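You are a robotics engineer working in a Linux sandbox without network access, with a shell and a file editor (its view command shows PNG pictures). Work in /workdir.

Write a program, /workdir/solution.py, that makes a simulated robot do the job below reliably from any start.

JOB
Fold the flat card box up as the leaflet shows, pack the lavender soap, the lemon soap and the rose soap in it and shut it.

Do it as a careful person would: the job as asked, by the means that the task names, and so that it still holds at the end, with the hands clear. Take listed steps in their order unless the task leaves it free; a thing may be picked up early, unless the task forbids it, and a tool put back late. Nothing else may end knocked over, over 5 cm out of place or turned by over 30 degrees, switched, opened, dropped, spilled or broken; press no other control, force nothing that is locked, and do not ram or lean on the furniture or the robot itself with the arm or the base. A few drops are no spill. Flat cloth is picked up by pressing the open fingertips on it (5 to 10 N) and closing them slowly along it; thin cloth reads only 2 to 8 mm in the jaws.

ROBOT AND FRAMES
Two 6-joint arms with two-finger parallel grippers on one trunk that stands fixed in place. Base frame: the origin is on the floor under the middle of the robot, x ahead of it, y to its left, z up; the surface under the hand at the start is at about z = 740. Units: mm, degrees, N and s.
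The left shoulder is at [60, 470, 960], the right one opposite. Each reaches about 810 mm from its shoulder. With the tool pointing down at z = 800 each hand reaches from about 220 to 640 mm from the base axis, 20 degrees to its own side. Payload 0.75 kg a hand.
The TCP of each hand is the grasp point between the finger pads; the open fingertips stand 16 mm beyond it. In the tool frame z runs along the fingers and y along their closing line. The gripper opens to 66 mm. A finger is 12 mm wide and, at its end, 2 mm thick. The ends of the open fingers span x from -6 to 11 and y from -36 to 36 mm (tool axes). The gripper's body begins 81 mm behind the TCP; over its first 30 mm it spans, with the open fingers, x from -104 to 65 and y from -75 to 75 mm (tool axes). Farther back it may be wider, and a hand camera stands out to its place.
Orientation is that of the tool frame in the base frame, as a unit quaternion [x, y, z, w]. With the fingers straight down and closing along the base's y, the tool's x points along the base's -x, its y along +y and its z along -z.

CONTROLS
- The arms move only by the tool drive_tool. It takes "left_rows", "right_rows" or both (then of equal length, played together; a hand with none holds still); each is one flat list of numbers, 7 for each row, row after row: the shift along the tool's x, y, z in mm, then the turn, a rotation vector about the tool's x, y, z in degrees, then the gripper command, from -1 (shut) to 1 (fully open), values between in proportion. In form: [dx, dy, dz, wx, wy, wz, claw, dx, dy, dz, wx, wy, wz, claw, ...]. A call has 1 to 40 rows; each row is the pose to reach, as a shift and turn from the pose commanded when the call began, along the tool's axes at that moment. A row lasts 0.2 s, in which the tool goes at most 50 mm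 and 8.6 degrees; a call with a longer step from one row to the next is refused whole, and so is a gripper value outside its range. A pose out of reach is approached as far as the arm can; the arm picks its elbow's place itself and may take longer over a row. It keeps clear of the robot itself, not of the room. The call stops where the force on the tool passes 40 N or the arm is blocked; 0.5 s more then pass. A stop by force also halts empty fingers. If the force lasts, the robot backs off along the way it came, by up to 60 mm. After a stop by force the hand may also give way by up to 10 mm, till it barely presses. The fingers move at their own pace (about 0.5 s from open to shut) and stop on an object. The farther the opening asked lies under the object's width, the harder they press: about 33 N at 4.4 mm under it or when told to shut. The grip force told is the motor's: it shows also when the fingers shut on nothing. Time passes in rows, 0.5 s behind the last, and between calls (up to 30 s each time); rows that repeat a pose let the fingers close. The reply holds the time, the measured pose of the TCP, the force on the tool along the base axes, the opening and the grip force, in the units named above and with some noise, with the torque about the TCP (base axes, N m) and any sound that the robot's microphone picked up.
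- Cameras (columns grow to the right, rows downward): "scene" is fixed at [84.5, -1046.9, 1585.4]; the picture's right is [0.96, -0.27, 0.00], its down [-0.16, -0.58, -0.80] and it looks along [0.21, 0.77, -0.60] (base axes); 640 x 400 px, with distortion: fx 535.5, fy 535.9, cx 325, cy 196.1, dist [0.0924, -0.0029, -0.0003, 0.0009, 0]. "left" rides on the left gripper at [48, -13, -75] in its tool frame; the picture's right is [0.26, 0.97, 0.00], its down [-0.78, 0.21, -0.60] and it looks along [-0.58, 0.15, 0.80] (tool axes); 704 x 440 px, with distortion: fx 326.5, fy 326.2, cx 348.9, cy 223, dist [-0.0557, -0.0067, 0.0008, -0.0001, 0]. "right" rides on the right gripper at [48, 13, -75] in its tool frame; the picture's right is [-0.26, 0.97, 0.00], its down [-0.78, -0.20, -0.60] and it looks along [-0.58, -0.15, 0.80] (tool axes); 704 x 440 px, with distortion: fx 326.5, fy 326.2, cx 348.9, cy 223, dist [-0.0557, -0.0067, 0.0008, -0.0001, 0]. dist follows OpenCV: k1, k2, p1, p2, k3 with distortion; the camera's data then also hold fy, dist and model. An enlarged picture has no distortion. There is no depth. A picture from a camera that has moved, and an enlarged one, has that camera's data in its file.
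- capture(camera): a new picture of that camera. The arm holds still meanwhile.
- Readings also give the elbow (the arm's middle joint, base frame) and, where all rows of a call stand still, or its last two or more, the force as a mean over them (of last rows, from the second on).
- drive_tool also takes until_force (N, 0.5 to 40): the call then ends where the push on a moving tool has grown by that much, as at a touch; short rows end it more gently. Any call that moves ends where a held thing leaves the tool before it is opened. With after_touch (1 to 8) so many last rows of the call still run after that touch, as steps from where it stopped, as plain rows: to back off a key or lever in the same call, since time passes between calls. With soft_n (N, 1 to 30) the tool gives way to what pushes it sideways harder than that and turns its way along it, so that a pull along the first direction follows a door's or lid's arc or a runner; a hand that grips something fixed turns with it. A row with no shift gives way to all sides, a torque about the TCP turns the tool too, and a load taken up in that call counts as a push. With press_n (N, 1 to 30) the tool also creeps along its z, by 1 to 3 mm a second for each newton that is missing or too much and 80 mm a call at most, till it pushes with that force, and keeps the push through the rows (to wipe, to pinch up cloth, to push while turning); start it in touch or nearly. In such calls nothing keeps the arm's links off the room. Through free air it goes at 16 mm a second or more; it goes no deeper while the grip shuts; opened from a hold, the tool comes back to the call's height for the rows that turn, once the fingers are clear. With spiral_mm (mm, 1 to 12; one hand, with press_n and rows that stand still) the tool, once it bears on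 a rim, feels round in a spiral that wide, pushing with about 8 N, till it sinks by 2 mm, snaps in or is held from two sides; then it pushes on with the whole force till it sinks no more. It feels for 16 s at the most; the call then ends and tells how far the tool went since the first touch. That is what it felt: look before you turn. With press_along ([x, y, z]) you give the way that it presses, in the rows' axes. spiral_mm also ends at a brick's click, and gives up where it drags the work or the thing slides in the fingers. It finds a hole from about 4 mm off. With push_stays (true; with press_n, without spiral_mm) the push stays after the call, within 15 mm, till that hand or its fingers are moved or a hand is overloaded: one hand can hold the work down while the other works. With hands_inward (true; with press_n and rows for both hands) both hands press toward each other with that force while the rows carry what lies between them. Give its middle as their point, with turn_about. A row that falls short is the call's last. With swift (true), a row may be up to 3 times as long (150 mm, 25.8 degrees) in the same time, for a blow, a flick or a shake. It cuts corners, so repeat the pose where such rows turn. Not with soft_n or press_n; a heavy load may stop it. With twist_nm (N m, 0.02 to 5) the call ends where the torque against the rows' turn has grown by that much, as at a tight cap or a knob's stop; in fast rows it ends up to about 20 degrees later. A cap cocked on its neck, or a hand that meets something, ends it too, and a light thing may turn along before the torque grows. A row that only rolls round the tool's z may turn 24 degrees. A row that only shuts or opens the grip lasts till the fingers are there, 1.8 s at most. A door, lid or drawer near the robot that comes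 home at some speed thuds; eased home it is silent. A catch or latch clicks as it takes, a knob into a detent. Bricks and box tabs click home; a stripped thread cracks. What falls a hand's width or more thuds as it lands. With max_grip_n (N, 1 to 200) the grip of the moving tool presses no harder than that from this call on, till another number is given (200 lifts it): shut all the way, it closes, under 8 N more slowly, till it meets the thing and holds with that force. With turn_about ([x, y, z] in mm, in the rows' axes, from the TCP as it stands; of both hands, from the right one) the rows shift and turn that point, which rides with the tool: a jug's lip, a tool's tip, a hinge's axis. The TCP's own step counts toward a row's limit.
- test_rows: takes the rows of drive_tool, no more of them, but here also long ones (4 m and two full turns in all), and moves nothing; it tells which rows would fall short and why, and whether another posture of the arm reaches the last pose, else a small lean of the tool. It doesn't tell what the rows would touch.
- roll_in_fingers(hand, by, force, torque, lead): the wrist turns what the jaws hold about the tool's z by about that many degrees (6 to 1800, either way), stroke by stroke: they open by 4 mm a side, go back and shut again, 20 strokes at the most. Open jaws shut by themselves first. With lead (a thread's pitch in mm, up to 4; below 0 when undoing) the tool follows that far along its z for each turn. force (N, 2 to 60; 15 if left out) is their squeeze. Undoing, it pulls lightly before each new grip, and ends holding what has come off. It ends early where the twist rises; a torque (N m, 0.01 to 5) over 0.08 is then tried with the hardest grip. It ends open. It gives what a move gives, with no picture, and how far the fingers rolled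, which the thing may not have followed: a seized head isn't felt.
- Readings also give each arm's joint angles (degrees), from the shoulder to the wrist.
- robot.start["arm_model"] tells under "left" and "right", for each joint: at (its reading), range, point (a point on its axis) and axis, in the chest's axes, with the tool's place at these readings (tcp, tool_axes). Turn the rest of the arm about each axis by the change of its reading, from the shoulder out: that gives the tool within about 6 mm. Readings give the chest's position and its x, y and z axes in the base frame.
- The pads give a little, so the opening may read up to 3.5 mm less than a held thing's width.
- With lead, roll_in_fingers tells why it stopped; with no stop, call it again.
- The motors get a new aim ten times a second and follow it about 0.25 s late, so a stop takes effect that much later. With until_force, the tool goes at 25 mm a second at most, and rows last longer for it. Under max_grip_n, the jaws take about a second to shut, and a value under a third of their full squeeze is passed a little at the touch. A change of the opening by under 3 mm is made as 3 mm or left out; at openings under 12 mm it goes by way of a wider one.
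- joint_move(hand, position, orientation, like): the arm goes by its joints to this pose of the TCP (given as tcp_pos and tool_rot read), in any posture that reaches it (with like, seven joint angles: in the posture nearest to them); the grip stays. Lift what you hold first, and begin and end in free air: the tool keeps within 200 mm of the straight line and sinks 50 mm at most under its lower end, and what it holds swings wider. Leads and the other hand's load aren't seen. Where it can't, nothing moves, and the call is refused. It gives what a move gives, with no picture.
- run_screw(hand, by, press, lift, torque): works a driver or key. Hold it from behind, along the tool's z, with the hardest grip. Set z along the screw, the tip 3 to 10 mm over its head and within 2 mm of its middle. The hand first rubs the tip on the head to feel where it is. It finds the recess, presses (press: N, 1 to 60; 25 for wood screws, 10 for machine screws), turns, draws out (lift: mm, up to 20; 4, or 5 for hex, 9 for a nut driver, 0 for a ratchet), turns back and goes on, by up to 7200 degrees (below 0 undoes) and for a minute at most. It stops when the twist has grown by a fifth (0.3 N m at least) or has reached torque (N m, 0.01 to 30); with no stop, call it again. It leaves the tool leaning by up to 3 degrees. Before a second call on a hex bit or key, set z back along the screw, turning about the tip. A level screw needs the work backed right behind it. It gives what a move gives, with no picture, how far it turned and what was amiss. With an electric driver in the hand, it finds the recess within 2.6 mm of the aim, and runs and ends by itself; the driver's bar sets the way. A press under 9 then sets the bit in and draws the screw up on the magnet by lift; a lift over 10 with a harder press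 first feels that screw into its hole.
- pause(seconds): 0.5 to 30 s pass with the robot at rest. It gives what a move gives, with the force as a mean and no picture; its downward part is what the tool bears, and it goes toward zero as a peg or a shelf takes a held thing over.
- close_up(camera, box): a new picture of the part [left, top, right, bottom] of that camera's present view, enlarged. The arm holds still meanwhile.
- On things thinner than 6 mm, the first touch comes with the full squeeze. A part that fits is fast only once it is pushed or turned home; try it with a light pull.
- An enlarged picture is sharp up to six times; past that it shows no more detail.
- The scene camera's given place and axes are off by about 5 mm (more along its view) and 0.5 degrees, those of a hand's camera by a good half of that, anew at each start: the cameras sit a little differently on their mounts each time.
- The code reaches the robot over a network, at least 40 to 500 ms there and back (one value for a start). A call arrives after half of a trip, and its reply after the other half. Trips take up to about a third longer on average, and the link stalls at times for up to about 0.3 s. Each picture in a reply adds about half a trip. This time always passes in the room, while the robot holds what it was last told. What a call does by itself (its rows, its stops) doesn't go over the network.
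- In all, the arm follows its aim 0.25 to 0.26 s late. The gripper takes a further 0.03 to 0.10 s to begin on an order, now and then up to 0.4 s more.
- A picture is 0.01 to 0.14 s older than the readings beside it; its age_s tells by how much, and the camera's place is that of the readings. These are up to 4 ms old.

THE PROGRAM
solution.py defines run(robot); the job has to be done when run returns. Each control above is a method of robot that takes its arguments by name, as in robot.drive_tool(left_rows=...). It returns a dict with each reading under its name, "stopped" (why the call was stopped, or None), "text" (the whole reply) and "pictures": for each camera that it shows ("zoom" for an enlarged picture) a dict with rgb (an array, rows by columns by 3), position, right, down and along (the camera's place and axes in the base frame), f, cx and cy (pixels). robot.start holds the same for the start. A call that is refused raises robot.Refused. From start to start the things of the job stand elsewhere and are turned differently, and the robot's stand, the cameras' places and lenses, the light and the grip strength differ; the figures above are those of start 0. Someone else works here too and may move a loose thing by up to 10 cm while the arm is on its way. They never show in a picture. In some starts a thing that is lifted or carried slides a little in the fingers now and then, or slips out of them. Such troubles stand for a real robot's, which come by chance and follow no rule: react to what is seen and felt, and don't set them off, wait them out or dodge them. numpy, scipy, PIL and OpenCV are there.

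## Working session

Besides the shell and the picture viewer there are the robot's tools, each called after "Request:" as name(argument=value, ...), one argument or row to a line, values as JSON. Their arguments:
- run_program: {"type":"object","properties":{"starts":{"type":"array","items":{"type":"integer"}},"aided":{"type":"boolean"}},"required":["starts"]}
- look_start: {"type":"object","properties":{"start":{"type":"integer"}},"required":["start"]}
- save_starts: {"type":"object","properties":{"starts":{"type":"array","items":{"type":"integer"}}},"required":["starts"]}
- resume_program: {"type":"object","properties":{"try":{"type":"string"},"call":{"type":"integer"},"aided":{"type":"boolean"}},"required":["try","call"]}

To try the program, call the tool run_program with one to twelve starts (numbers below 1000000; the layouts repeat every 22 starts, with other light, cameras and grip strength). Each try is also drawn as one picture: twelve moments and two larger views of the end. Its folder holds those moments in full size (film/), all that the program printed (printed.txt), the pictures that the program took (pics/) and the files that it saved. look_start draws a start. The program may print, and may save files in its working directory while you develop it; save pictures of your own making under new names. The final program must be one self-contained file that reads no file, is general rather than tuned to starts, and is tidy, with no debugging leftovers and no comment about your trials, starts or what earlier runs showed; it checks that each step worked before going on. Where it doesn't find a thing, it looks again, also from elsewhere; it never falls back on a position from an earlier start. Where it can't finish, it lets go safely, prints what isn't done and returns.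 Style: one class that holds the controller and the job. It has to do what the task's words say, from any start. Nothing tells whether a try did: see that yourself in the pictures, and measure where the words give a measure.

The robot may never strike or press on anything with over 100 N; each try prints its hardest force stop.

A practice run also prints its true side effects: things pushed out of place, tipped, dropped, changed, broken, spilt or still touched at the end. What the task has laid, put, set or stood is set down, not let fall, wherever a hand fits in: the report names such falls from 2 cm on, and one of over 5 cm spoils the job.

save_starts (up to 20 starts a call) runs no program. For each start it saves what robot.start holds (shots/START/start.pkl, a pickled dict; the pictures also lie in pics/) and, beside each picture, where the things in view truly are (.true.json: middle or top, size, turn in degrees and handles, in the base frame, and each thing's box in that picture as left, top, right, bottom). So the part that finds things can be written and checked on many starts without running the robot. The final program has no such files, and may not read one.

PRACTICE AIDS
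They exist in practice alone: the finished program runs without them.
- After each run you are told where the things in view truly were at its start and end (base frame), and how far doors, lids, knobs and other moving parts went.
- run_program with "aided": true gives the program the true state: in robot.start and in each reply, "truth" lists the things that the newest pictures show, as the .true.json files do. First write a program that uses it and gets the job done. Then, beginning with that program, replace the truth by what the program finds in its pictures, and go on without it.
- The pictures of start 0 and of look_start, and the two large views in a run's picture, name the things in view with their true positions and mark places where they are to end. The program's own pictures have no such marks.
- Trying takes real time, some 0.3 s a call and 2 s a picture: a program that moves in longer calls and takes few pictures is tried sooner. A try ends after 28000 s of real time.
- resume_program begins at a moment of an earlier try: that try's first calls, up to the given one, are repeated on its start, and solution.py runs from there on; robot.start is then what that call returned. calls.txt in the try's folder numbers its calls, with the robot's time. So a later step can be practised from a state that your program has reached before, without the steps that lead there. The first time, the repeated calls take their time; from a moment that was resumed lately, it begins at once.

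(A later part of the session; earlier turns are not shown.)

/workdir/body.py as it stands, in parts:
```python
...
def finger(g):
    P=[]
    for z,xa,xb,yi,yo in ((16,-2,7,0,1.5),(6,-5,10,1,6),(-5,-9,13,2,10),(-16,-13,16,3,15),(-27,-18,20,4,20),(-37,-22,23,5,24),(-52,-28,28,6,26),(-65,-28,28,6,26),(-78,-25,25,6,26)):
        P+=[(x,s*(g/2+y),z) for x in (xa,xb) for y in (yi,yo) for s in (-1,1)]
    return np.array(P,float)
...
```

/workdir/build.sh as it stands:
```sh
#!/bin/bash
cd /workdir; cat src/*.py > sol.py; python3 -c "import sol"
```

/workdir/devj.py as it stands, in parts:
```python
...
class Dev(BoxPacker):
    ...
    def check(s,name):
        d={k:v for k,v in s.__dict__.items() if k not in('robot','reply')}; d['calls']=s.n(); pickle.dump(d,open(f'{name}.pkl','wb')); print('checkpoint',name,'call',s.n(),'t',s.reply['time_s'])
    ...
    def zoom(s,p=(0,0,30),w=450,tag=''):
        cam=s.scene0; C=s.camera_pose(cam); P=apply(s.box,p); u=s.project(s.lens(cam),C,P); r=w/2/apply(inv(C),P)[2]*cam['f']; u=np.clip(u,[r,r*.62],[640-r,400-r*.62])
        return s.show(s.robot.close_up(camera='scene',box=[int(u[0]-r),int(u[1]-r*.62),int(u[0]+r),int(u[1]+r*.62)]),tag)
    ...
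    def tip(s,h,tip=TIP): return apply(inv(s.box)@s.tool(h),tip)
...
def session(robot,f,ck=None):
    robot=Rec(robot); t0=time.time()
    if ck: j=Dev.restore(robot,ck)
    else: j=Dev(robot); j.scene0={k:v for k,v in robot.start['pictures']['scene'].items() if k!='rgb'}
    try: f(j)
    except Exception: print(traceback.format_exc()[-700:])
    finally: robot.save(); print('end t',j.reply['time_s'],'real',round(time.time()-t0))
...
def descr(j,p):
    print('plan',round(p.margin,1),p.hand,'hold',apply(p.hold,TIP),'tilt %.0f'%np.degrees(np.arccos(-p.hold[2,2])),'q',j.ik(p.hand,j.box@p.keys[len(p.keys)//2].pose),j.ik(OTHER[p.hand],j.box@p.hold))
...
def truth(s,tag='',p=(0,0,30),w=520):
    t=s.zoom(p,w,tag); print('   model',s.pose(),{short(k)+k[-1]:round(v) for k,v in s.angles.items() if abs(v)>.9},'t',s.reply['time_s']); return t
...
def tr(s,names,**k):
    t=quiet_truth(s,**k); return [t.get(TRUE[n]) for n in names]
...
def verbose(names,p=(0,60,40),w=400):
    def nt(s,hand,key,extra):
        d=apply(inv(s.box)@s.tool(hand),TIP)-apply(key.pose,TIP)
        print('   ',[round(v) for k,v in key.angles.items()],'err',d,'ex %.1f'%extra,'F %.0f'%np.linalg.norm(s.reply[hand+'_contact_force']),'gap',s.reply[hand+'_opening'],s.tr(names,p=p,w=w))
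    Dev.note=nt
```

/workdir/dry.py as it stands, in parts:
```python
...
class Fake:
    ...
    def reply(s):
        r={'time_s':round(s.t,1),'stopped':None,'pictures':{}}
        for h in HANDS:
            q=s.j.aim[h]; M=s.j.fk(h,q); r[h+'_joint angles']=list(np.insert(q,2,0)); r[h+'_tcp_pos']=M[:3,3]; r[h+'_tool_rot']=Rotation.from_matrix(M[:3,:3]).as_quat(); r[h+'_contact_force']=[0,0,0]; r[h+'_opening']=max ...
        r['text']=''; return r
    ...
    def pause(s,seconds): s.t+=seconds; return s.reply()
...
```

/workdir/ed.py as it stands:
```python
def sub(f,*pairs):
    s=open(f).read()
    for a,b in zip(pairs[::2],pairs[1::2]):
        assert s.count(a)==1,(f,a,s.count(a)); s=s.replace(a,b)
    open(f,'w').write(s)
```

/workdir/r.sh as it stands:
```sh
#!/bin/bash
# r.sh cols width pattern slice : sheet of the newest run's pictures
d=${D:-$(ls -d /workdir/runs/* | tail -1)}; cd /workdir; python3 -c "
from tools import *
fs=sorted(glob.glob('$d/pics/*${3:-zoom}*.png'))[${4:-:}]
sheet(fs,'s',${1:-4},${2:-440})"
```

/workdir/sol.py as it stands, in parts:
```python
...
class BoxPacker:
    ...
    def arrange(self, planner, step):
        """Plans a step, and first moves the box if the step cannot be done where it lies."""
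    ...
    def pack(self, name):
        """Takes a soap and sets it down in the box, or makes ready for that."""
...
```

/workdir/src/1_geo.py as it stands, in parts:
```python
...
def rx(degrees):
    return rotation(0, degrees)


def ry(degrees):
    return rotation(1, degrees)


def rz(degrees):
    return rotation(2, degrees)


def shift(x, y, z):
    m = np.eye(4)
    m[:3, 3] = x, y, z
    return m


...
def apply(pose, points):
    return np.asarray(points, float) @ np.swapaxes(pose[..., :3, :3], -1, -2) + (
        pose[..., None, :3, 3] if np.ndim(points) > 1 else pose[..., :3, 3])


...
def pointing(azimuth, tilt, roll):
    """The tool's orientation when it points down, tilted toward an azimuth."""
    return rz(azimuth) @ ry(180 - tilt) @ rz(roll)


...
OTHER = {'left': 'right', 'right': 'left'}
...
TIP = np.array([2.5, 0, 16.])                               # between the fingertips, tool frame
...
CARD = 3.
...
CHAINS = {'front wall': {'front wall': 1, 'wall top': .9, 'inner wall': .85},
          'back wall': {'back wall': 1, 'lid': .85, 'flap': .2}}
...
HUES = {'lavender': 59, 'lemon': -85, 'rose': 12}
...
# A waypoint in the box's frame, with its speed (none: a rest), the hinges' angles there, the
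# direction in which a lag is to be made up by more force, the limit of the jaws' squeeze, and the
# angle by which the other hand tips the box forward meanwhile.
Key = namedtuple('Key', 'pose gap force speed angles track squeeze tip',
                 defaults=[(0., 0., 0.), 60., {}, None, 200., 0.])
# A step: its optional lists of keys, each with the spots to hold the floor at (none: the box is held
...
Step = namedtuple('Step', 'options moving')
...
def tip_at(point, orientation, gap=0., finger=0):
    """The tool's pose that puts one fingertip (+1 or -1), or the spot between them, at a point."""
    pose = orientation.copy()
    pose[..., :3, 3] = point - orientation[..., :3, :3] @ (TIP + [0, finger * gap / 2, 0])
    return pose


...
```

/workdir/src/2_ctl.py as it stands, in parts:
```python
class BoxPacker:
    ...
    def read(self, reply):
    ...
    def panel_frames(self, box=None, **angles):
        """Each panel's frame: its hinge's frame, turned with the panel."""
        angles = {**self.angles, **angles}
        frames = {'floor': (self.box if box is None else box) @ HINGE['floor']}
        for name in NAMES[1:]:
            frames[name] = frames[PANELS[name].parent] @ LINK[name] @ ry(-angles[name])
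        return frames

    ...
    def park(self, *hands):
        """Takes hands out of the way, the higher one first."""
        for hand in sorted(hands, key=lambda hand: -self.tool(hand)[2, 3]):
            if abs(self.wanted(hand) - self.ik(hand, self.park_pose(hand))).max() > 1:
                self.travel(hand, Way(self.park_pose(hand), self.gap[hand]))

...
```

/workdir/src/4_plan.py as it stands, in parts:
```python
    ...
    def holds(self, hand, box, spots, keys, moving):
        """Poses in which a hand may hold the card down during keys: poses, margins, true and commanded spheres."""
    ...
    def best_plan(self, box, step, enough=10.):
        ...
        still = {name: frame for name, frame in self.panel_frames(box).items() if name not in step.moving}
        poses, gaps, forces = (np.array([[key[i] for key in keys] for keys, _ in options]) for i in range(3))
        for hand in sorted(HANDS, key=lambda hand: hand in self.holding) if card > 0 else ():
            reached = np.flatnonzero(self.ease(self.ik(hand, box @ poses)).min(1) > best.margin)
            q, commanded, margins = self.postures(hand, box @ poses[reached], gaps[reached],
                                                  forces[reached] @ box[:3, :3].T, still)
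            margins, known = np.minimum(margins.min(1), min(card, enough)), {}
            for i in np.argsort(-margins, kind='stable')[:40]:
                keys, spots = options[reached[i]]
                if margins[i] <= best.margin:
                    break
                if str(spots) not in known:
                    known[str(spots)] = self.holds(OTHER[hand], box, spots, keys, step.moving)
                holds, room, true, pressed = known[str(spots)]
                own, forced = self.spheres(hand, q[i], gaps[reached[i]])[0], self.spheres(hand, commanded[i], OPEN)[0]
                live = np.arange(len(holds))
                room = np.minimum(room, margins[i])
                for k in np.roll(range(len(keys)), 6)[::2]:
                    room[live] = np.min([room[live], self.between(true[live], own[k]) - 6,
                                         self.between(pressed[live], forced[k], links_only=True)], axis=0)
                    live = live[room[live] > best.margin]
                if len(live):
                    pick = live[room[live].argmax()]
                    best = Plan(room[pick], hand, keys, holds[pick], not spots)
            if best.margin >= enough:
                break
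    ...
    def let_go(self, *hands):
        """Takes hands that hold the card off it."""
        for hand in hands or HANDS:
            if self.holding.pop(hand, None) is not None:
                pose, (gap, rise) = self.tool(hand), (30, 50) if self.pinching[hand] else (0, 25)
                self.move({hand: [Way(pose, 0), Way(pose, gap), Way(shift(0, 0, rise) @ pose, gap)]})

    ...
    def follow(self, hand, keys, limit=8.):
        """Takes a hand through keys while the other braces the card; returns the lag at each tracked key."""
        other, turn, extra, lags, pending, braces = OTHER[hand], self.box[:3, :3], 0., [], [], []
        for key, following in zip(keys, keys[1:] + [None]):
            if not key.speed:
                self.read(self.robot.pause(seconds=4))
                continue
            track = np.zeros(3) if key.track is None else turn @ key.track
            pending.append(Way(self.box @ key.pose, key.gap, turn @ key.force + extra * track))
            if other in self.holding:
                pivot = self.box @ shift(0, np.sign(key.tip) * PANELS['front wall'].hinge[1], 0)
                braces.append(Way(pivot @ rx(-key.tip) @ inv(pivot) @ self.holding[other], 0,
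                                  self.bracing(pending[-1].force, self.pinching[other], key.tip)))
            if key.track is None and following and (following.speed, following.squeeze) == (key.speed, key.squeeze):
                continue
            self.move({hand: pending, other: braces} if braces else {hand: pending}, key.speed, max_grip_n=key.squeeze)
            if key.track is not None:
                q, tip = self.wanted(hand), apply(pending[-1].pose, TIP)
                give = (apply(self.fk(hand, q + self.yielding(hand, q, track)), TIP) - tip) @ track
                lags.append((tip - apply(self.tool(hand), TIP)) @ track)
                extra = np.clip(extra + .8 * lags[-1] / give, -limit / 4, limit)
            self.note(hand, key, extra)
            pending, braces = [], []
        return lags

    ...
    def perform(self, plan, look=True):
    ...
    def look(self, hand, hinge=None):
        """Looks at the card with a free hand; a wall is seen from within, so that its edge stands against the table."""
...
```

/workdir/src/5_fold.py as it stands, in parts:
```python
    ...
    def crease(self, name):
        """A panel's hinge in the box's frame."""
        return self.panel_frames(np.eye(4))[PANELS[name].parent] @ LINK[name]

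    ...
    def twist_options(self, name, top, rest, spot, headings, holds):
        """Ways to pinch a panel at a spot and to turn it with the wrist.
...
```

```bash
cd /workdir && export OMP_NUM_THREADS=1 OPENBLAS_NUM_THREADS=1 && cat ed.py
python3 - <<'E'
from ed import sub
sub('src/1_geo.py','''# direction in which a lag is to be made up by more force, the limit of the jaws' squeeze, and the
# angle by which the other hand tips the box forward meanwhile.
Key = namedtuple('Key', 'pose gap force speed angles track squeeze tip',
                 defaults=[(0., 0., 0.), 60., {}, None, 200., 0.])''','''# direction in which a lag is to be made up by more force, the limit of the jaws' squeeze, the angle
# by which the other hand tips the box forward meanwhile, and whether that hand still holds the box.
Key = namedtuple('Key', 'pose gap force speed angles track squeeze tip held',
                 defaults=[(0., 0., 0.), 60., {}, None, 200., 0., True])''')
sub('src/4_plan.py','''                keys, spots = options[reached[i]]
                if margins[i] <= best.margin:
                    break
                if str(spots) not in known:
                    known[str(spots)] = self.holds(OTHER[hand], box, spots, keys, step.moving)''','''                keys, spots = options[reached[i]]
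                held = [key for key in keys if key.held]
                if margins[i] <= best.margin:
                    break
                if str(spots) not in known:
                    known[str(spots)] = self.holds(OTHER[hand], box, spots, held, step.moving)''',
'for k in np.roll(range(len(keys)), 6)[::2]:','for k in np.roll(range(len(held)), 6)[::2]:',
'''            track = np.zeros(3) if key.track is None else turn @ key.track
''','''            if not key.held and other in self.holding:
                self.let_go(other)
                self.park(other)
            track = np.zeros(3) if key.track is None else turn @ key.track
''',
'''            if key.track is not None:
                q, tip''','''            self.angles.update(key.angles)
            if key.track is not None:
                q, tip''')
s=open('src/5_fold.py').read()
s+='''
    def flap_options(self):
        """Ways to turn the flap over in the jaws, and then to press it flat on the lid with the outer finger."""
        chain, options = CHAINS['back wall'], []
        now = np.array([self.angles[name] for name in chain])
        for head, flip in product((0, 20, -20, 35, -35), (90, -90)):
            def key(angles, gap=0., back=0., lag=0., fold=0., speed=60., tracked=False):
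                frame = self.panel_frames(np.eye(4), **dict(zip(chain, angles)))['flap']
                orientation = frame @ ry(lag) @ rz(head) @ ry(-90) @ rz(flip)
                outer = -np.sign(orientation[:3, 1] @ frame[:3, 2]) * bool(lag)
                return Key(tip_at(apply(frame, [26, 0, -CARD / 2 * bool(lag)]), orientation, gap, outer)
                           @ shift(0, 0, -back), gap, frame[:3, :3] @ [-fold / 6, 0, fold], speed,
                           dict(zip(chain, angles)), frame[:3, 2] if tracked else None)

            keys = [key(now, 50, 40), key(now, 50), *map(key, np.linspace(now, (0, 0, 130), 8)),
                    key((0, 0, 132), lag=.1, fold=14, speed=30.), key((0, 0, 134), 12, lag=8, fold=15, speed=30.),
                    key((0, 0, 138), 28, lag=40, fold=16, speed=30., tracked=True),
                    *(key((0, 0, angle), 28, lag=angle - 78, fold=18, speed=30., tracked=True) for angle in (152, 168, 168)),
                    key((0, 0, 168), speed=0, lag=90), key((0, 0, 135), 28, lag=57, fold=7, speed=30.),
                    key((4, 0, 100), 28, lag=26, speed=30.), key((8, 2, 100), 28, 60, lag=32, speed=30.)]
            options.append((keys, None))
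        return options

    def lid_options(self):
        """Ways to swing the lid over with the shut fingers behind it, and to press it down."""
        hinge, first, options = self.crease('back wall'), self.angles['back wall'], []
        now = first + self.angles['lid']
        for sway, along, flip in product((0, 20, -20, 35, -35), (0, 30, -30), (90, -90)):
            def bent(slope):
                wall = min(90, first + .77 * (slope - now))
                return {'back wall': wall, 'lid': slope - wall}

            def key(slope, radius, lean=45., fold=0., push=0., panel=None):
                frame = self.panel_frames(np.eye(4), **bent(slope))['lid']
                return Key(tip_at(apply(frame, [radius, along, -CARD / 2]), hinge @ rx(sway) @ pointing(180, lean, flip)),
                           0, frame[:3, :3] @ [-push, 0, fold], 50. if slope <= 120 else 30., bent(panel or slope),
                           frame[:3, 2] if fold else None, held=slope <= 120)

            under = max(now - 7, 2.5)
            keys = [key(now + 8, 235, panel=now), key(under, 205, panel=now), key(under, 177, panel=now),
                    key(now + 10, 175, fold=1, push=2.5), key(max(now + 15, 45), 170, fold=1.2, push=1),
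                    *(key(slope, radius, 45, fold, 1) for slope, radius, fold in
                      ((70, 166, 1.5), (88, 158, 2), (104, 145, 2), (120, 130, 2))),
                    *(key(slope, 122, lean, fold) for slope, lean, fold in
                      ((132, 42, 2), (144, 38, 2), (157, 34, 2.2), (168, 30, 2.4), (174, 30, 3), (180, 30, 4), (181, 30, 6)))]
            keys += [keys[-1]._replace(speed=0), key(150, 122, 30, panel=180)]
            options.append((keys, None))
        return options
'''
open('src/5_fold.py','w').write(s)
E
./build.sh
cat > solution.py <<'E'
import sys; sys.path.insert(0,'/workdir')
from feas import *
def st(j,tag):
    t=j.zoom((0,20,60),420,tag); print('     tips',j.tip('right'),j.tip('left'))
def job(j):
    j.angles.update({'wing+':84,'wing-':88,'flap':0,'back wall':33})
    n='wing+'; p=j.arrange(j.best_plan,Step(j.twist_options(n,{n:160},{n:92},(27,58),(48,55,62),None),[n,'flap','lid'])); descr(j,p)
    Dev.note=lambda s,h,k,e: print('  ',k.angles,s.reply[h+'_opening'],s.tr([n,'flap','back wall','lid'],p=(0,-200,100),w=400))
    j.perform(p); j.truth('',(0,-100,100),600)
    print('look',j.look('right','back wall')); n='flap'
    verbose(['back wall','lid','flap'],(0,-280,50),360)
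    p=j.arrange(j.best_plan,Step(j.flap_options(),LID)); descr(j,p); j.perform(p)
    print('look',j.look('right','back wall')); j.truth('',(0,-100,100),600)
    j.check('flap')
    if getattr(j,'dry',0) or j.true.get('lid flap',0)>93:
        for n in HUES:
            for k in range(4):
                try: j.pack(n)
                except Trouble as e: print('trouble',e)
                if n in j.packed: break
        j.park('left'); j.truth(); j.check('soaps')
        shut(j)
def shut(j):
    Dev.note=lambda s,h,k,e: st(s,'%s err %s ex %.1f'%([round(v) for v in k.angles.values()],s.tip(h)-apply(k.pose,TIP),e)) if k.track is not None else None
    p=j.arrange(j.best_plan,Step(j.lid_options(),LID)); descr(j,p); j.perform(p)
    j.robot.pause(seconds=10); st(j,'10 s'); j.check('shut')
def run(robot): session(robot,job,'056_start1/wings')
E
time python3 dry.py
```

```text
def sub(f,*pairs):
    s=open(f).read()
    for a,b in zip(pairs[::2],pairs[1::2]):
        assert s.count(a)==1,(f,a,s.count(a)); s=s.replace(a,b)
    open(f,'w').write(s)
plan 6.5 right hold [ 0.  93.1 19.5] tilt 0 q [ 50.2  -6.2 142.6 -64.6  19.7  10. ] [44.  57.1 51.4  0.3 71.4 10.6]
   {'wing+': np.float64(160.0)} 2.5 [None, 0.3, None, 5.5]
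   {'wing+': 92} 38.0 [None, 0.3, None, 5.5]
   model [415.5  -2.2 742.5 -33.3] {'s+': 90, 's-': 90, 'fe+': 90, 'fe-': 90, 'be+': 89, 'be-': 86, 'fwl': 90, 'wtp': 83, 'iwl': 98, 'bwl': 33, 'ld': 6, 'w+': 92, 'w-': 88} t 16.2
look (None, 0)
carry left [385. -20.] -9.259827337491352
plan 10.0 right hold [ 0.  93.1 19.5] tilt 0 q [ 43.5  37.5 104.5 -24.8  74.9  67.3] [  49.6   46.5   72.6    0.4   60.7 -139.9]
    [0, 0, 130] err [ 0. -0. -0.] ex 0.0 F 0 gap 2.5 [None, 5.5, 0.3]
    [0, 0, 138] err [ 0.  0. -0.] ex -0.0 F 0 gap 28.0 [None, 5.5, 0.3]
    [0, 0, 152] err [ 0. -0.  0.] ex 0.0 F 0 gap 28.0 [None, 5.5, 0.3]
    [0, 0, 168] err [0. 0. 0.] ex 0.0 F 0 gap 28.0 [None, 5.5, 0.3]
    [0, 0, 168] err [-0.  0.  0.] ex 0.0 F 0 gap 28.0 [None, 5.5, 0.3]
    [8, 2, 100] err [0. 0. 0.] ex 0.0 F 0 gap 28.0 [None, 5.5, 0.3]
look (None, 0)
   model [385.  -20.  742.5  -9.3] {'s+': 90, 's-': 90, 'fe+': 90, 'fe-': 90, 'be+': 89, 'be-': 86, 'fwl': 90, 'wtp': 83, 'iwl': 98, 'bwl': 8, 'ld': 2, 'w+': 92, 'w-': 88, 'fp': 100} t 66.4
   model [385.  -20.  742.5  -9.3] {'s+': 90, 's-': 90, 'fe+': 90, 'fe-': 90, 'be+': 89, 'be-': 86, 'fwl': 90, 'wtp': 83, 'iwl': 98, 'bwl': 8, 'ld': 2, 'w+': 92, 'w-': 88, 'fp': 100} t 72.4
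plan 10.0 right hold [ 0.  93.1 19.5] tilt 0 q [ 47.4  20.2 105.8  53.5  27.2  13.7] [  49.6   46.5   72.6    0.4   60.7 -139.9]
     tips [ -30.  -308.1   73.1] [-0.  93.1 19.5]
     tips [ -30.  -257.5  148.4] [-0.  93.1 19.5]
     tips [ -30.  -183.1  196.3] [-0.  93.1 19.5]
     tips [ -30.  -121.6  204.3] [-0.  93.1 19.5]
     tips [-30.  -71.  190.4] [-0.  93.1 19.5]
     tips [-30.  -32.8 163.3] [-0.  93.1 19.5]
     tips [-30.  -16.  141.7] [-120.9  446.8  301.5]
     tips [-30.    1.3 122.9] [-120.9  446.8  301.5]
     tips [-30.   15.2  99. ] [-120.9  446.8  301.5]
     tips [-30.   22.5  76.8] [-120.9  446.8  301.5]
     tips [-30.   24.7  64.2] [-120.9  446.8  301.5]
     tips [-30.   25.5  51.5] [-120.9  446.8  301.5]
     tips [-30.   25.5  49.4] [-120.9  446.8  301.5]
     tips [-30.    8.4 112.3] [-120.9  446.8  301.5]
end t 125.0 real 1
real	0m1.850s
user	0m1.614s
sys	0m0.146s
```

Request:
resume_program(
  try="056_start1",
  call=362,
  aided=true,
)

```text
start 1: the program ran to its end; ended at 1262 s after 133 calls; force stops 0; side effects: none; picture: runs/061_start1/film.png
truly, at the start (base frame, mm): flat card box middle [339.0, -127.0, 741.0], turned 135.0 degrees; lavender soap middle [496.0, 158.0, 761.0], turned -131.0 degrees; flat card box inside top [338.0, -129.0, 743.0], turned 135.0 degrees; lemon soap middle [553.0, 102.0, 761.0], turned -136.0 degrees; rose soap middle [610.0, 46.0, 761.0], turned -130.0 degrees; flat card box left side middle [421.0, -209.0, 741.0], turned to 0.0 degrees (shut 90.0, open 0.0); flat card box left back ear middle [336.0, -294.0, 741.0], turned to 0.0 degrees (shut 90.0, open 0.0); flat card box left front ear middle [507.0, -123.0, 741.0], turned to -0.0 degrees (shut 90.0,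 open 0.0); flat card box back wall middle [254.0, -213.0, 741.0], turned to -0.0 degrees (shut 90.0, open 0.0); flat card box right front ear middle [344.0, 41.0, 741.0], turned to -0.0 degrees (shut 90.0, open 0.0); flat card box front wall middle [425.0, -42.0, 741.0], turned to -0.0 degrees (shut 90.0, open 0.0); card box leaflet middle [556.0, -477.0, 873.0], turned -126.0 degrees; flat card box left lid wing middle [245.0, -372.0, 741.0], turned to 0.0 degrees (shut 90.0, open 0.0); flat card box wall top middle [444.0, -23.0, 741.0], turned to -0.0 degrees (shut 90.0, open 0.0); flat card box inner wall middle [463.0, -4.0, 741.0], turned to 0.0 degrees (shut 90.0, open 0.0); flat card box right side middle [257.0, -46.0, 741.0], turned to 0.0 degrees (shut 90.0, open 0.0)
truly, at the end (base frame, mm): flat card box middle [391.0, -19.0, 741.0], turned 170.0 degrees; lavender soap middle [344.0, -57.0, 754.0], turned -99.0 degrees; flat card box inside top [391.0, -21.0, 743.0], turned 170.0 degrees; lemon soap middle [413.0, -72.0, 754.0], turned -100.0 degrees; rose soap middle [396.0, 16.0, 754.0], turned 170.0 degrees; flat card box right side middle [301.0, -4.0, 766.0], turned to 90.3 degrees (shut 90.0, open 0.0); flat card box wall top middle [406.0, 73.0, 790.0], turned to 83.0 degrees (shut 90.0, open 0.0); flat card box inner wall middle [406.0, 70.0, 767.0], turned to 96.1 degrees (shut 90.0, open 0.0); flat card box front wall middle [407.0, 77.0, 766.0], turned to 89.4 degrees (shut 90.0, open 0.0); flat card box right back ear middle [311.0, -102.0, 765.0], turned to 85.9 degrees (shut 90.0, open 0.0); flat card box left side middle [481.0, -34.0, 766.0], turned to 89.9 degrees (shut 90.0, open 0.0); flat card box left back ear middle [439.0,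 -122.0, 766.0], turned to 88.4 degrees (shut 90.0, open 0.0); flat card box back wall middle [371.0, -138.0, 745.0], turned to 7.3 degrees (shut 90.0, open 0.0); soap board middle [552.0, 104.0, 745.0], turned -134.0 degrees; flat card box right lid wing middle [265.0, -235.0, 784.0], turned to 87.9 degrees (shut 90.0, open 0.0); flat card box lid middle [352.0, -250.0, 765.0], turned to 3.8 degrees (shut 90.0, open 0.0)
truly, parts that move: flat card box left side turns from 90 (shut) to 0 (open) degrees: 0 at the start, 0 to 90 on the way, 89.9 at the end; flat card box left back ear turns from 90 (shut) to 0 (open) degrees: 0 at the start, 0 to 88.6 on the way, 88.4 at the end; flat card box left front ear turns from 90 (shut) to 0 (open) degrees: -0 at the start, -0 to 89.6 on the way, 89.6 at the end; flat card box back wall turns from 90 (shut) to 0 (open) degrees: -0 at the start, -0 to 34.2 on the way, 7.3 at the end; flat card box right front ear turns from 90 (shut) to 0 (open) degrees: -0 at the start, -0 to 89.7 on the way, 89.6 at the end; flat card box front wall turns from 90 (shut) to 0 (open) degrees: -0 at the start, -0 to 90.1 on the way, 89.4 at the end; flat card box left lid wing turns from 90 (shut) to 0 (open) degrees: 0 at the start, 0 to 150.4 on the way, 89.5 at the end; flat card box wall top turns from 90 (shut) to 0 (open) degrees: -0 at the start, -0 to 83.6 on the way, 83 at the end
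, 'wt': 84, 'rfe': 90, 'lfe': 90, 'rs': 90, 'ls': 90, 'rbe': 86, 'lbe': 88, 'rlw': 88}
     tips [ -32.  -122.6  201. ] [-1.5 91.4 17.7]
  truth [78, 26] err [-2.4 -0.7 -4.1] ex -1.0 [391.0, -19.0, 741.0] 170.0 0 {'iw': 97, 'fw': 90, 'wt': 84, 'rfe': 90, 'lfe': 90, 'rs': 90, 'ls': 90, 'rbe': 86, 'lbe': 88, 'bw': 7}
     tips [-32.4 -73.3 186. ] [-1.5 91.4 17.7]
  truth [90, 30] err [-0.5 -1.8 -3.3] ex -1.2 [391.0, -19.0, 741.0] 170.0 0 {'iw': 97, 'fw': 90, 'wt': 84, 'rfe': 90, 'lfe': 90, 'rs': 90, 'ls': 90, 'rbe': 86, 'lbe': 88, 'bw': 7}
     tips [-30.5 -34.6 160. ] [-1.5 91.4 17.7]
  truth [90, 42] err [-1.7 -0.5 -1.3] ex -1.7 [391.0, -19.0, 741.0] 170.0 0 {'rs': 90, 'rbe': 86, 'wt': 83, 'lbe': 88, 'iw': 96, 'ls': 90, 'rfe': 90, 'fw': 89, 'bw': 7, 'lfe': 90, 'rlw': 88}
     tips [-31.7 -16.5 140.4] [-125.5  442.8  300. ]
  truth [90, 54] err [-0.9 -1.2 -0.4] ex -1.4 [391.0, -19.0, 741.0] 170.0 0 {'rs': 90, 'wt': 83, 'rbe': 86, 'iw': 96, 'rfe': 90, 'fw': 89, 'ls': 90, 'lbe': 88, 'lfe': 90, 'bw': 7, 'rlw': 88}
     tips [-30.9   0.1 122.6] [-125.6  443.   300. ]
  truth [90, 67] err [-1.  -1.3 -1.1] ex -1.7 [391.0, -19.0, 741.0] 170.0 0 {'rs': 90, 'wt': 83, 'iw': 96, 'rfe': 90, 'fw': 89, 'rbe': 86, 'ls': 90, 'lfe': 90, 'lbe': 88, 'bw': 7}
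     tips [-31.   13.9  97.9] [-125.8  443.   299.9]
  truth [90, 78] err [-0.4 -2.  -0.5] ex -1.7 [391.0, -19.0, 741.0] 170.0 0 {'rs': 90, 'wt': 83, 'iw': 96, 'rfe': 90, 'fw': 89, 'rbe': 86, 'lfe': 90, 'ls': 90, 'lbe': 88, 'bw': 7}
     tips [-30.4  20.5  76.3] [-126.   443.   299.9]
  truth [90, 84] err [-1.5 -1.2 -1.6] ex -2.0 [391.0, -19.0, 741.0] 170.0 0 {'rs': 90, 'wt': 83, 'iw': 96, 'rfe': 90, 'fw': 89, 'lfe': 90, 'rbe': 86, 'ls': 90, 'lbe': 88, 'bw': 7}
     tips [-31.5  23.4  62.6] [-126.2  443.2  299.9]
  truth [90, 90] err [-0.9 -1.3 -2. ] ex -2.0 [391.0, -19.0, 741.0] 170.0 0 {'rs': 90, 'wt': 83, 'iw': 96, 'rfe': 90, 'fw': 89, 'lfe': 90, 'rbe': 86, 'ls': 90, 'lbe': 88, 'bw': 7}
     tips [-30.9  24.2  49.5] [-126.3  443.1  300.1]
  truth [90, 91] err [-0.8 -0.8 -3.4] ex -2.0 [391.0, -19.0, 741.0] 170.0 0 {'rs': 90, 'wt': 83, 'iw': 96, 'rfe': 90, 'fw': 89, 'lfe': 90, 'rbe': 86, 'ls': 90, 'lbe': 88, 'bw': 7}
     tips [-30.8  24.7  45.9] [-126.3  443.2  300.2]
  truth 10 s [391.0, -19.0, 741.0] 170.0 0 {'rs': 90, 'wt': 83, 'iw': 96, 'rfe': 90, 'fw': 89, 'rbe': 86, 'ls': 90, 'lfe': 90, 'lbe': 88, 'bw': 7}
     tips [-32.4   6.6 110.5] [-127.   443.4  300.4]
checkpoint shut call 495 t 1249.5
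end t 1249.5 real 685
```

```bash
cd /workdir && head -32 runs/061_start1/printed.txt | cut -c1-260; ls runs/061_start1/pics | wc -l; ls runs/061_start1/pics | grep zoom | head -30 | tr '\n' ' '; ./r.sh 4 440 zoom 2:18
```

```text
plan 6.5 right hold [ 0.  93.1 19.5] tilt 0 q [ 50.2  -6.2 142.6 -64.6  19.7  10. ] [44.  57.1 51.4  0.3 71.4 10.6]
   {'wing+': np.float64(160.0)} 3.0 [150.3, -13.9, None, -0.9]
   {'wing+': 92} 37.7 [89.6, -2.1, None, 4.0]
  truth  [419.0, -4.0, 741.0] 147.0 0 {'iw': 97, 'fw': 90, 'wt': 83, 'rfe': 90, 'lf': -2, 'llw': 90, 'rs': 90, 'ls': 90, 'l': 4, 'lbe': 89}
   model [415.8  -1.7 742.5 -32.9] {'s+': 90, 's-': 90, 'fe+': 90, 'fe-': 90, 'be+': 89, 'be-': 86, 'fwl': 90, 'wtp': 83, 'iwl': 98, 'bwl': 33, 'ld': 6, 'w+': 92, 'w-': 88} t 937.6
look 212
carry left [385. -20.] -8.919993809384778
plan 10.0 right hold [-0.  93.1 19.5] tilt 0 q [ 43.4  38.  103.6 -24.7  75.4  67.1] [  49.1   46.6   72.3    0.4   60.8 -140.4]
    [0, 0, 130] err [1.1 0.3 1.5] ex 0.0 F 9 gap 1.9 [None, 0.1, 128.7]
    [0, 0, 138] err [-3.2 11.  -1.3] ex -2.0 F 5 gap 28.9 [None, -0.0, 151.3]
    [0, 0, 152] err [-4.5  2.7 -1.7] ex -2.0 F 7 gap 28.5 [None, -0.0, 156.4]
    [0, 0, 168] err [-5.  -0.2 -2.6] ex -2.0 F 20 gap 28.1 [None, -0.0, 172.0]
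    [0, 0, 168] err [-5.  -0.1 -2.6] ex -2.0 F 20 gap 28.5 [None, -0.0, 172.0]
    [8, 2, 100] err [-0.8  0.1  1.8] ex -2.0 F 6 gap 28.5 [None, 1.5, 103.1]
look 184
  truth  [391.0, -19.0, 741.0] 170.0 0 {'iw': 97, 'fw': 90, 'wt': 84, 'rfe': 90, 'lfe': 90, 'rs': 90, 'ls': 90, 'lf': 103, 'rlw': 88, 'l': 2}
   model [388.8 -17.4 742.5  -9.3] {'s+': 90, 's-': 90, 'fe+': 90, 'fe-': 90, 'be+': 89, 'be-': 86, 'fwl': 90, 'wtp': 83, 'iwl': 98, 'ld': 2, 'w+': 92, 'w-': 88, 'fp': 100} t 1021.2
checkpoint flap call 402 t 1021.2
drag left [-62.   65.3   0. ] -> [-63.7  61.    0. ] tilt 12
drag left [-100.3   90.3    0. ] -> [-100.9   88.7   -0. ] tilt 30
  truth  [391.0, -19.0, 741.0] 170.0 0 {'lf': 103, 'llw': 90, 'rlw': 88, 'l': 2}
   model [388.8 -17.4 742.5  -9.3] {'s+': 90, 's-': 90, 'fe+': 90, 'fe-': 90, 'be+': 89, 'be-': 86, 'fwl': 90, 'wtp': 83, 'iwl': 98, 'ld': 2, 'w+': 92, 'w-': 88, 'fp': 100} t 1169.2
checkpoint soaps call 458 t 1169.2
plan 10.0 right hold [-0.  93.1 19.5] tilt 0 q [ 47.3  20.9 104.7  52.8  27.5  14.4] [  49.    46.6   72.4    0.4   60.8 -140.4]
  truth [7, 4] err [2.9 0.2 3.6] ex -2.0 [391.0, -19.0, 741.0] 170.0 0 {'iw': 97, 'fw': 90, 'wt': 84, 'lf': 121, 'rfe': 90, 'lfe': 90, 'l': 4, 'rlw': 88, 'rs': 90, 'ls': 90, 'llw': 90}
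     tips [ -27.1 -316.1   45.2] [-1.5 91.4 17.7]
  truth [33, 12] err [-1.1 -0.1  1.8] ex -2.0 [391.0, -19.0, 741.0] 170.0 0 {'iw': 97, 'fw': 90, 'wt': 84, 'rfe': 90, 'lfe': 90, 'lf': 103, 'rs': 90, 'ls': 90, 'rlw': 88, 'l': 4}
     tips [ -31.1 -258.6  148.8] [-1.5 91.5 17.7]
  truth [52, 18] err [-1.1 -1.4 -3.9] ex -0.4 [391.0, -19.0, 741.0] 170.0 0 {'iw': 97, 'fw': 90, 'wt': 84, 'rfe': 90, 'lfe': 90, 'rs': 90, 'ls': 90, 'rlw': 88, 'l': 4, 'lf': 103}
     tips [ -31.1 -185.8  191.5] [-1.5 91.5 17.7]
  truth [66, 22] err [-2.   0.5 -2.7] ex -0.7 [391.0, -19.0, 741.0] 170.0 0 {'iw': 97, 'fw': 90, 'wt': 84, 'rfe': 90, 'lfe': 90, 'rs': 90, 'ls': 90, 'rbe': 86, 'lbe': 88, 'rlw': 88}
     tips [ -32.  -122.6  201. ] [-1.5 91.4 17.7]
82
424_zoom.json 424_zoom.png 429_zoom.json 429_zoom.png 432_zoom.json 432_zoom.png 433_zoom.json 433_zoom.png 451_zoom.json 451_zoom.png 453_zoom.json 453_zoom.png 455_zoom.json 455_zoom.png 457_zoom.json 457_zoom.png 459_zoom.json 459_zoom.png 463_zoom.json 463_zoom.png 466_zoom.json 466_zoom.png 524_zoom.json 524_zoom.png 531_zoom.json 531_zoom.png 533_zoom.json 533_zoom.png 535_zoom.json 535_zoom.png 
```

View /workdir/v/s.png

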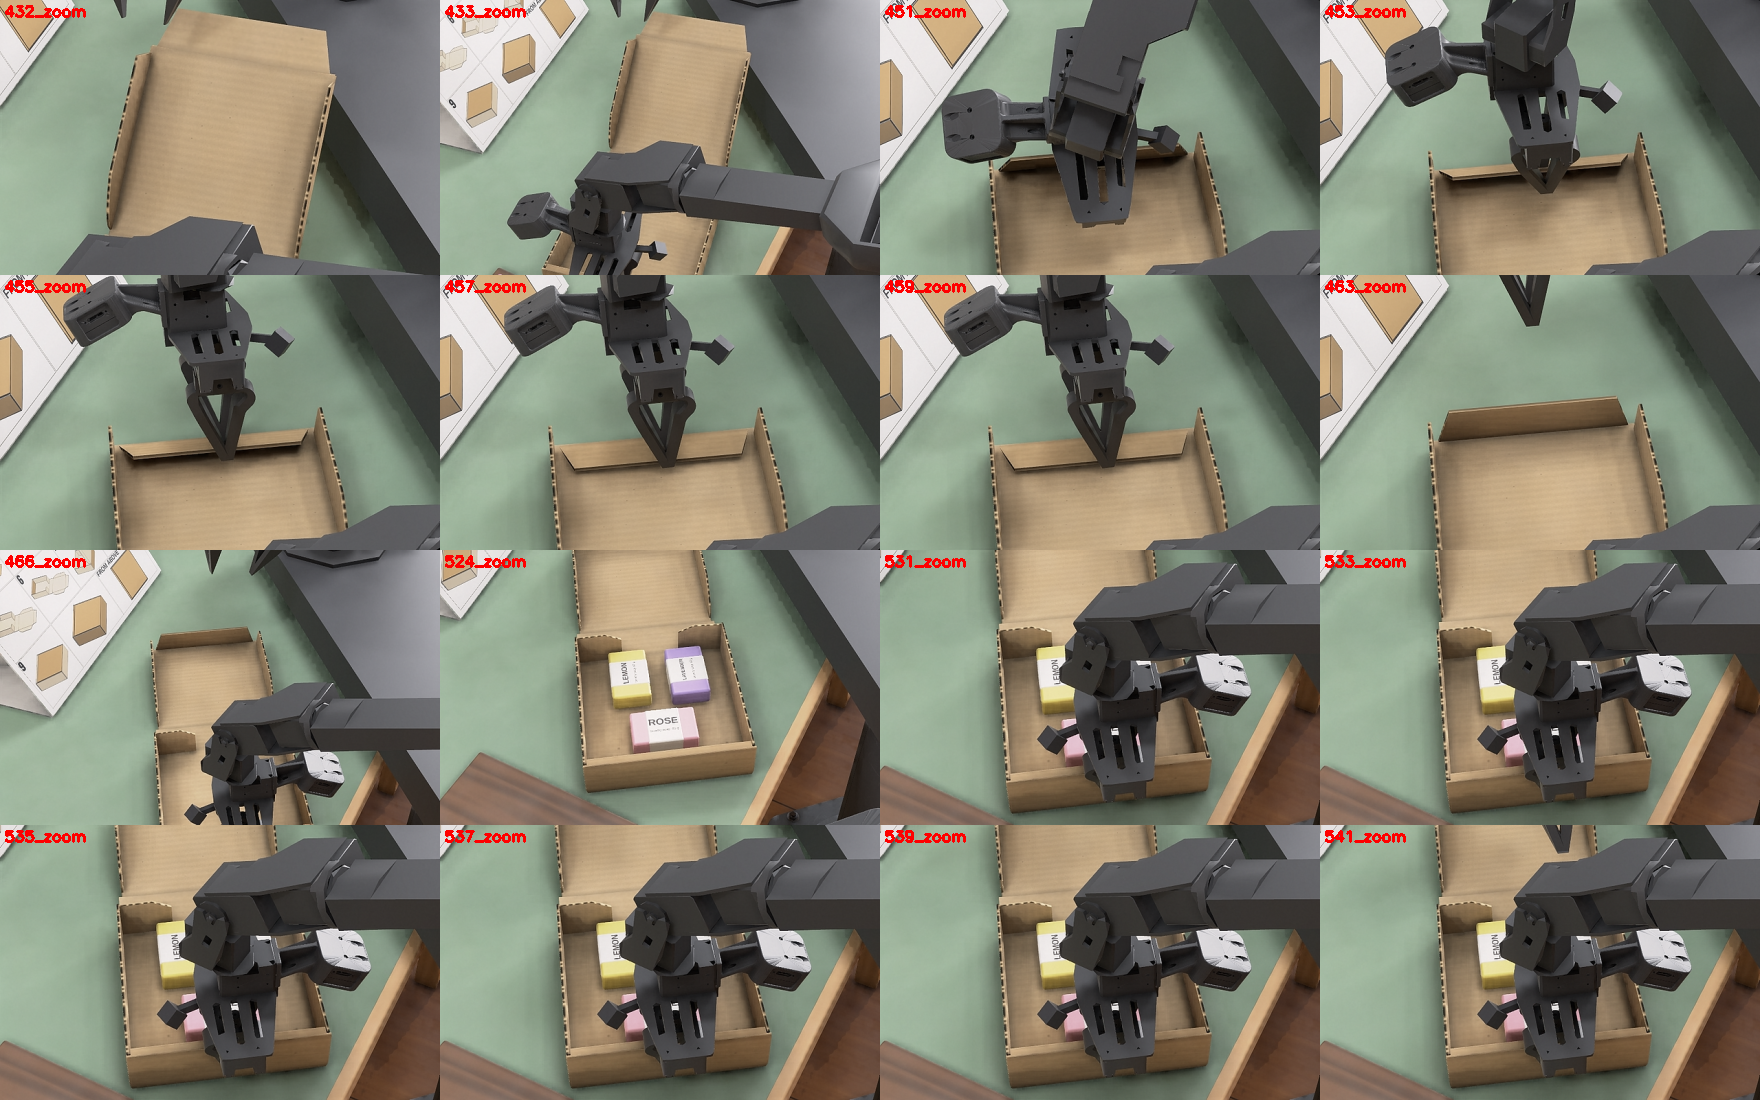

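```bash
cd /workdir && export OMP_NUM_THREADS=1 OPENBLAS_NUM_THREADS=1
python3 - <<'E'
from ed import sub
sub('src/5_fold.py','''            under = max(now - 7, 2.5)
            keys = [key(now + 8, 235, panel=now), key(under, 205, panel=now), key(under, 177, panel=now),
                    key(now + 10, 175, fold=1, push=2.5), key(max(now + 15, 45), 170, fold=1.2, push=1),
''','''            under = max(now - 9, 2.5)
            keys = [key(now + 4, 235, panel=now), key(under, 205, panel=now), key(under, 172, panel=now),
                    key(under, 172, push=4, panel=now), key(now + 4, 171, push=4), key(now + 18, 170, fold=1.2, push=3),
                    key(max(now + 24, 48), 168, fold=1.4, push=1.5),
''','key((8, 2, 100), 28, 60, lag=32, speed=30.)','key((7, 3, 102), 28, 60, lag=32, speed=30.)')
E
./build.sh
cat > solution.py <<'E'
import sys; sys.path.insert(0,'/workdir')
from feas import *
def st(j,tag):
    t=j.zoom((0,-20,60),560,tag); print('     tips',j.tip('right'))
def job(j):
    j.angles.update({'back wall':7,'lid':3,'flap':102})
    Dev.note=lambda s,h,k,e: st(s,'%s err %s ex %.1f'%([round(v) for v in k.angles.values()],s.tip(h)-apply(k.pose,TIP),e)) if k.track is not None else None
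    p=j.arrange(j.best_plan,Step(j.lid_options(),LID)); descr(j,p); j.perform(p)
    j.robot.pause(seconds=10); st(j,'10 s'); j.check('shut')
def run(robot): session(robot,job,'061_start1/soaps')
E
python3 dry.py | head -5
```

```text
plan 10.0 right hold [-0.  93.1 19.5] tilt 0 q [ 45.3  16.2 109.   59.1  28.5   7.5] [  49.    46.6   72.4    0.4   60.8 -140.4]
     tips [ -30.  -292.6   97.3]
     tips [ -30.  -249.1  154. ]
     tips [ -30.  -183.7  195.8]
     tips [ -30.  -122.4  204. ]
```

Request:
resume_program(
  try="061_start1",
  call=458,
  aided=true,
)

```text
start 1: the program ran to its end; ended at 1262 s after 37 calls; force stops 0; side effects: none; picture: runs/062_start1/film.png
truly, at the start (base frame, mm): flat card box middle [339.0, -127.0, 741.0], turned 135.0 degrees; lavender soap middle [496.0, 158.0, 761.0], turned -131.0 degrees; flat card box inside top [338.0, -129.0, 743.0], turned 135.0 degrees; lemon soap middle [553.0, 102.0, 761.0], turned -136.0 degrees; rose soap middle [610.0, 46.0, 761.0], turned -130.0 degrees; flat card box left side middle [421.0, -209.0, 741.0], turned to 0.0 degrees (shut 90.0, open 0.0); flat card box left back ear middle [336.0, -294.0, 741.0], turned to 0.0 degrees (shut 90.0, open 0.0); flat card box left front ear middle [507.0, -123.0, 741.0], turned to -0.0 degrees (shut 90.0, open 0.0); flat card box back wall middle [254.0, -213.0, 741.0], turned to -0.0 degrees (shut 90.0, open 0.0); flat card box right front ear middle [344.0, 41.0, 741.0], turned to -0.0 degrees (shut 90.0, open 0.0); flat card box front wall middle [425.0, -42.0, 741.0], turned to -0.0 degrees (shut 90.0, open 0.0); card box leaflet middle [556.0, -477.0, 873.0], turned -126.0 degrees; flat card box left lid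 wing middle [245.0, -372.0, 741.0], turned to 0.0 degrees (shut 90.0, open 0.0); flat card box wall top middle [444.0, -23.0, 741.0], turned to -0.0 degrees (shut 90.0, open 0.0); flat card box inner wall middle [463.0, -4.0, 741.0], turned to 0.0 degrees (shut 90.0, open 0.0); flat card box right side middle [257.0, -46.0, 741.0], turned to 0.0 degrees (shut 90.0, open 0.0)
truly, at the end (base frame, mm): flat card box middle [391.0, -19.0, 741.0], turned 170.0 degrees; lavender soap middle [344.0, -57.0, 754.0], turned -99.0 degrees; flat card box inside top [390.0, -20.0, 743.0], turned 170.0 degrees; lemon soap middle [413.0, -72.0, 754.0], turned -99.0 degrees; rose soap middle [396.0, 16.0, 754.0], turned 170.0 degrees; flat card box right side middle [301.0, -3.0, 766.0], turned to 90.3 degrees (shut 90.0, open 0.0); flat card box wall top middle [406.0, 74.0, 790.0], turned to 83.2 degrees (shut 90.0, open 0.0); flat card box inner wall middle [406.0, 70.0, 767.0], turned to 95.9 degrees (shut 90.0, open 0.0); flat card box front wall middle [407.0, 77.0, 766.0], turned to 89.4 degrees (shut 90.0, open 0.0); flat card box right back ear middle [311.0, -101.0, 765.0], turned to 85.9 degrees (shut 90.0, open 0.0); flat card box left side middle [481.0, -34.0, 766.0], turned to 89.9 degrees (shut 90.0, open 0.0); flat card box left back ear middle [439.0, -122.0, 766.0], turned to 88.4 degrees (shut 90.0, open 0.0); flat card box back wall middle [371.0, -137.0, 745.0], turned to 8.1 degrees (shut 90.0, open 0.0); soap board middle [552.0, 104.0, 745.0], turned -134.0 degrees; flat card box right lid wing middle [265.0, -234.0, 787.0], turned to 87.9 degrees (shut 90.0, open 0.0); flat card box lid middle [352.0, -249.0, 767.0], turned to 3.9 degrees (shut 90.0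, open 0.0)
truly, parts that move: flat card box left side turns from 90 (shut) to 0 (open) degrees: 0 at the start, 0 to 90 on the way, 89.9 at the end; flat card box left back ear turns from 90 (shut) to 0 (open) degrees: 0 at the start, 0 to 88.6 on the way, 88.4 at the end; flat card box left front ear turns from 90 (shut) to 0 (open) degrees: -0 at the start, -0 to 89.6 on the way, 89.6 at the end; flat card box back wall turns from 90 (shut) to 0 (open) degrees: -0 at the start, -0 to 34.2 on the way, 8.1 at the end; flat card box right front ear turns from 90 (shut) to 0 (open) degrees: -0 at the start, -0 to 89.6 on the way, 89.6 at the end; flat card box front wall turns from 90 (shut) to 0 (open) degrees: -0 at the start, -0 to 90.1 on the way, 89.4 at the end; flat card box left lid wing turns from 90 (shut) to 0 (open) degrees: 0 at the start, 0 to 150.4 on the way, 89.5 at the end; flat card box wall top turns from 90 (shut) to 0 (open) degrees: -0 at the start, -0 to 83.7 on the way, 83.2 at the end
0 0 {'iw': 97, 'fw': 90, 'wt': 84, 'rfe': 90, 'lfe': 90, 'rs': 90, 'ls': 90, 'rlw': 88, 'l': 4, 'lf': 103}
     tips [ -30.9 -185.3  191.6]
  truth [67, 21] err [-2.4  0.8 -2.8] ex -0.8 [391.0, -18.0, 741.0] 170.0 0 {'iw': 97, 'fw': 90, 'wt': 84, 'rfe': 90, 'lfe': 90, 'rs': 90, 'ls': 90, 'rbe': 86, 'lbe': 88, 'rlw': 88}
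     tips [ -32.4 -121.6  201.3]
  truth [79, 25] err [-2.6 -1.1 -4.2] ex -0.7 [391.0, -18.0, 741.0] 170.0 0 {'iw': 97, 'fw': 90, 'wt': 84, 'rfe': 90, 'lfe': 90, 'rs': 90, 'ls': 90, 'rbe': 86, 'lbe': 88, 'bw': 8}
     tips [-32.6 -73.  186. ]
  truth [90, 30] err [-1.5 -1.2 -4. ] ex -1.9 [391.0, -18.0, 741.0] 170.0 0 {'iw': 97, 'fw': 90, 'wt': 84, 'rfe': 90, 'lfe': 90, 'rs': 90, 'ls': 90, 'rbe': 86, 'lbe': 88, 'bw': 8}
     tips [-31.5 -34.  159.4]
  truth [90, 42] err [-0.2 -0.9 -0.6] ex -1.5 [391.0, -19.0, 741.0] 170.0 0 {'rs': 90, 'rbe': 86, 'wt': 83, 'lbe': 88, 'iw': 96, 'ls': 90, 'rfe': 90, 'fw': 89, 'bw': 8, 'lfe': 90, 'rlw': 88}
     tips [-30.2 -16.9 141.1]
  truth [90, 54] err [-1.4 -1.2 -1.5] ex -2.0 [391.0, -19.0, 741.0] 170.0 0 {'rs': 90, 'wt': 83, 'rbe': 86, 'iw': 96, 'rfe': 90, 'fw': 89, 'ls': 90, 'lbe': 88, 'lfe': 90, 'bw': 8, 'rlw': 88}
     tips [-31.4   0.1 121.4]
  truth [90, 67] err [-0.7 -1.5 -1.1] ex -2.0 [391.0, -19.0, 741.0] 170.0 0 {'rs': 90, 'wt': 83, 'iw': 96, 'fw': 89, 'rfe': 90, 'rbe': 86, 'ls': 90, 'lfe': 90, 'lbe': 88, 'bw': 8}
     tips [-30.7  13.7  97.9]
  truth [90, 78] err [-1.  -1.2 -0.5] ex -2.0 [391.0, -19.0, 741.0] 170.0 0 {'wt': 83, 'rs': 90, 'iw': 96, 'fw': 89, 'rfe': 90, 'lfe': 90, 'rbe': 86, 'ls': 90, 'lbe': 88, 'bw': 8}
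     tips [-31.   21.3  76.4]
  truth [90, 84] err [-0.7 -1.2 -0.3] ex -2.0 [391.0, -19.0, 741.0] 170.0 0 {'wt': 83, 'rs': 90, 'iw': 96, 'fw': 89, 'rfe': 90, 'lfe': 90, 'ls': 90, 'rbe': 86, 'lbe': 88, 'bw': 8}
     tips [-30.7  23.5  64. ]
  truth [90, 90] err [-0.7 -0.7 -1.5] ex -2.0 [391.0, -19.0, 741.0] 170.0 0 {'rs': 90, 'wt': 83, 'iw': 96, 'fw': 89, 'rfe': 90, 'lfe': 90, 'ls': 90, 'rbe': 86, 'lbe': 88, 'bw': 8}
     tips [-30.7  24.8  50. ]
  truth [90, 91] err [-1.2 -2.4 -5.1] ex -2.0 [391.0, -19.0, 741.0] 170.0 0 {'rs': 90, 'wt': 83, 'iw': 96, 'fw': 89, 'rfe': 90, 'lfe': 90, 'ls': 90, 'rbe': 86, 'lbe': 88, 'bw': 8}
     tips [-31.2  23.1  44.3]
  truth 10 s [391.0, -19.0, 741.0] 170.0 0 {'rs': 90, 'wt': 83, 'iw': 96, 'rfe': 90, 'fw': 89, 'rbe': 86, 'ls': 90, 'lfe': 90, 'lbe': 88, 'bw': 8}
     tips [-32.    6.8 110.2]
checkpoint shut call 495 t 1249.5
end t 1249.5 real 189
```

```bash
cd /workdir && head -8 runs/062_start1/printed.txt | cut -c1-260; cat runs/062_start1/calls.txt | tail -40 | head -16 | cut -c1-200
```

```text
plan 10.0 right hold [-0.  93.1 19.5] tilt 0 q [ 45.3  16.2 109.   59.1  28.5   7.5] [  49.    46.6   72.4    0.4   60.8 -140.4]
  truth [21, 7] err [0.5 2.9 4.1] ex -2.0 [391.0, -18.0, 741.0] 170.0 0 {'iw': 97, 'fw': 90, 'wt': 84, 'rfe': 90, 'lf': 103, 'lfe': 90, 'rlw': 88, 'l': 4, 'rs': 90, 'ls': 90, 'llw': 90}
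     tips [ -29.5 -289.8  101.4]
  truth [36, 12] err [ 0.4 -1.   1.1] ex -2.0 [391.0, -18.0, 741.0] 170.0 0 {'iw': 97, 'fw': 90, 'wt': 84, 'rfe': 90, 'lfe': 90, 'lf': 103, 'rs': 90, 'ls': 90, 'rlw': 88, 'l': 4}
     tips [ -29.6 -250.2  155.1]
  truth [53, 17] err [-0.9 -1.6 -4.2] ex -0.2 [391.0, -18.0, 741.0] 170.0 0 {'iw': 97, 'fw': 90, 'wt': 84, 'rfe': 90, 'lfe': 90, 'rs': 90, 'ls': 90, 'rlw': 88, 'l': 4, 'lf': 103}
     tips [ -30.9 -185.3  191.6]
  truth [67, 21] err [-2.4  0.8 -2.8] ex -0.8 [391.0, -18.0, 741.0] 170.0 0 {'iw': 97, 'fw': 90, 'wt': 84, 'rfe': 90, 'lfe': 90, 'rs': 90, 'ls': 90, 'rbe': 86, 'lbe': 88, 'rlw': 88}
456 1162.7 s drive_tool
457 1169.2 s drive_tool
458 1169.7 s close_up
459 1176.5 s drive_tool
460 1179.8 s drive_tool
461 1184.0 s drive_tool
462 1184.5 s capture
463 1189.0 s drive_tool
464 1196.5 s drive_tool
465 1197.0 s close_up
466 1199.9 s drive_tool
467 1200.3 s close_up
468 1203.2 s drive_tool
469 1203.7 s close_up
470 1206.3 s drive_tool
471 1206.8 s close_up
```

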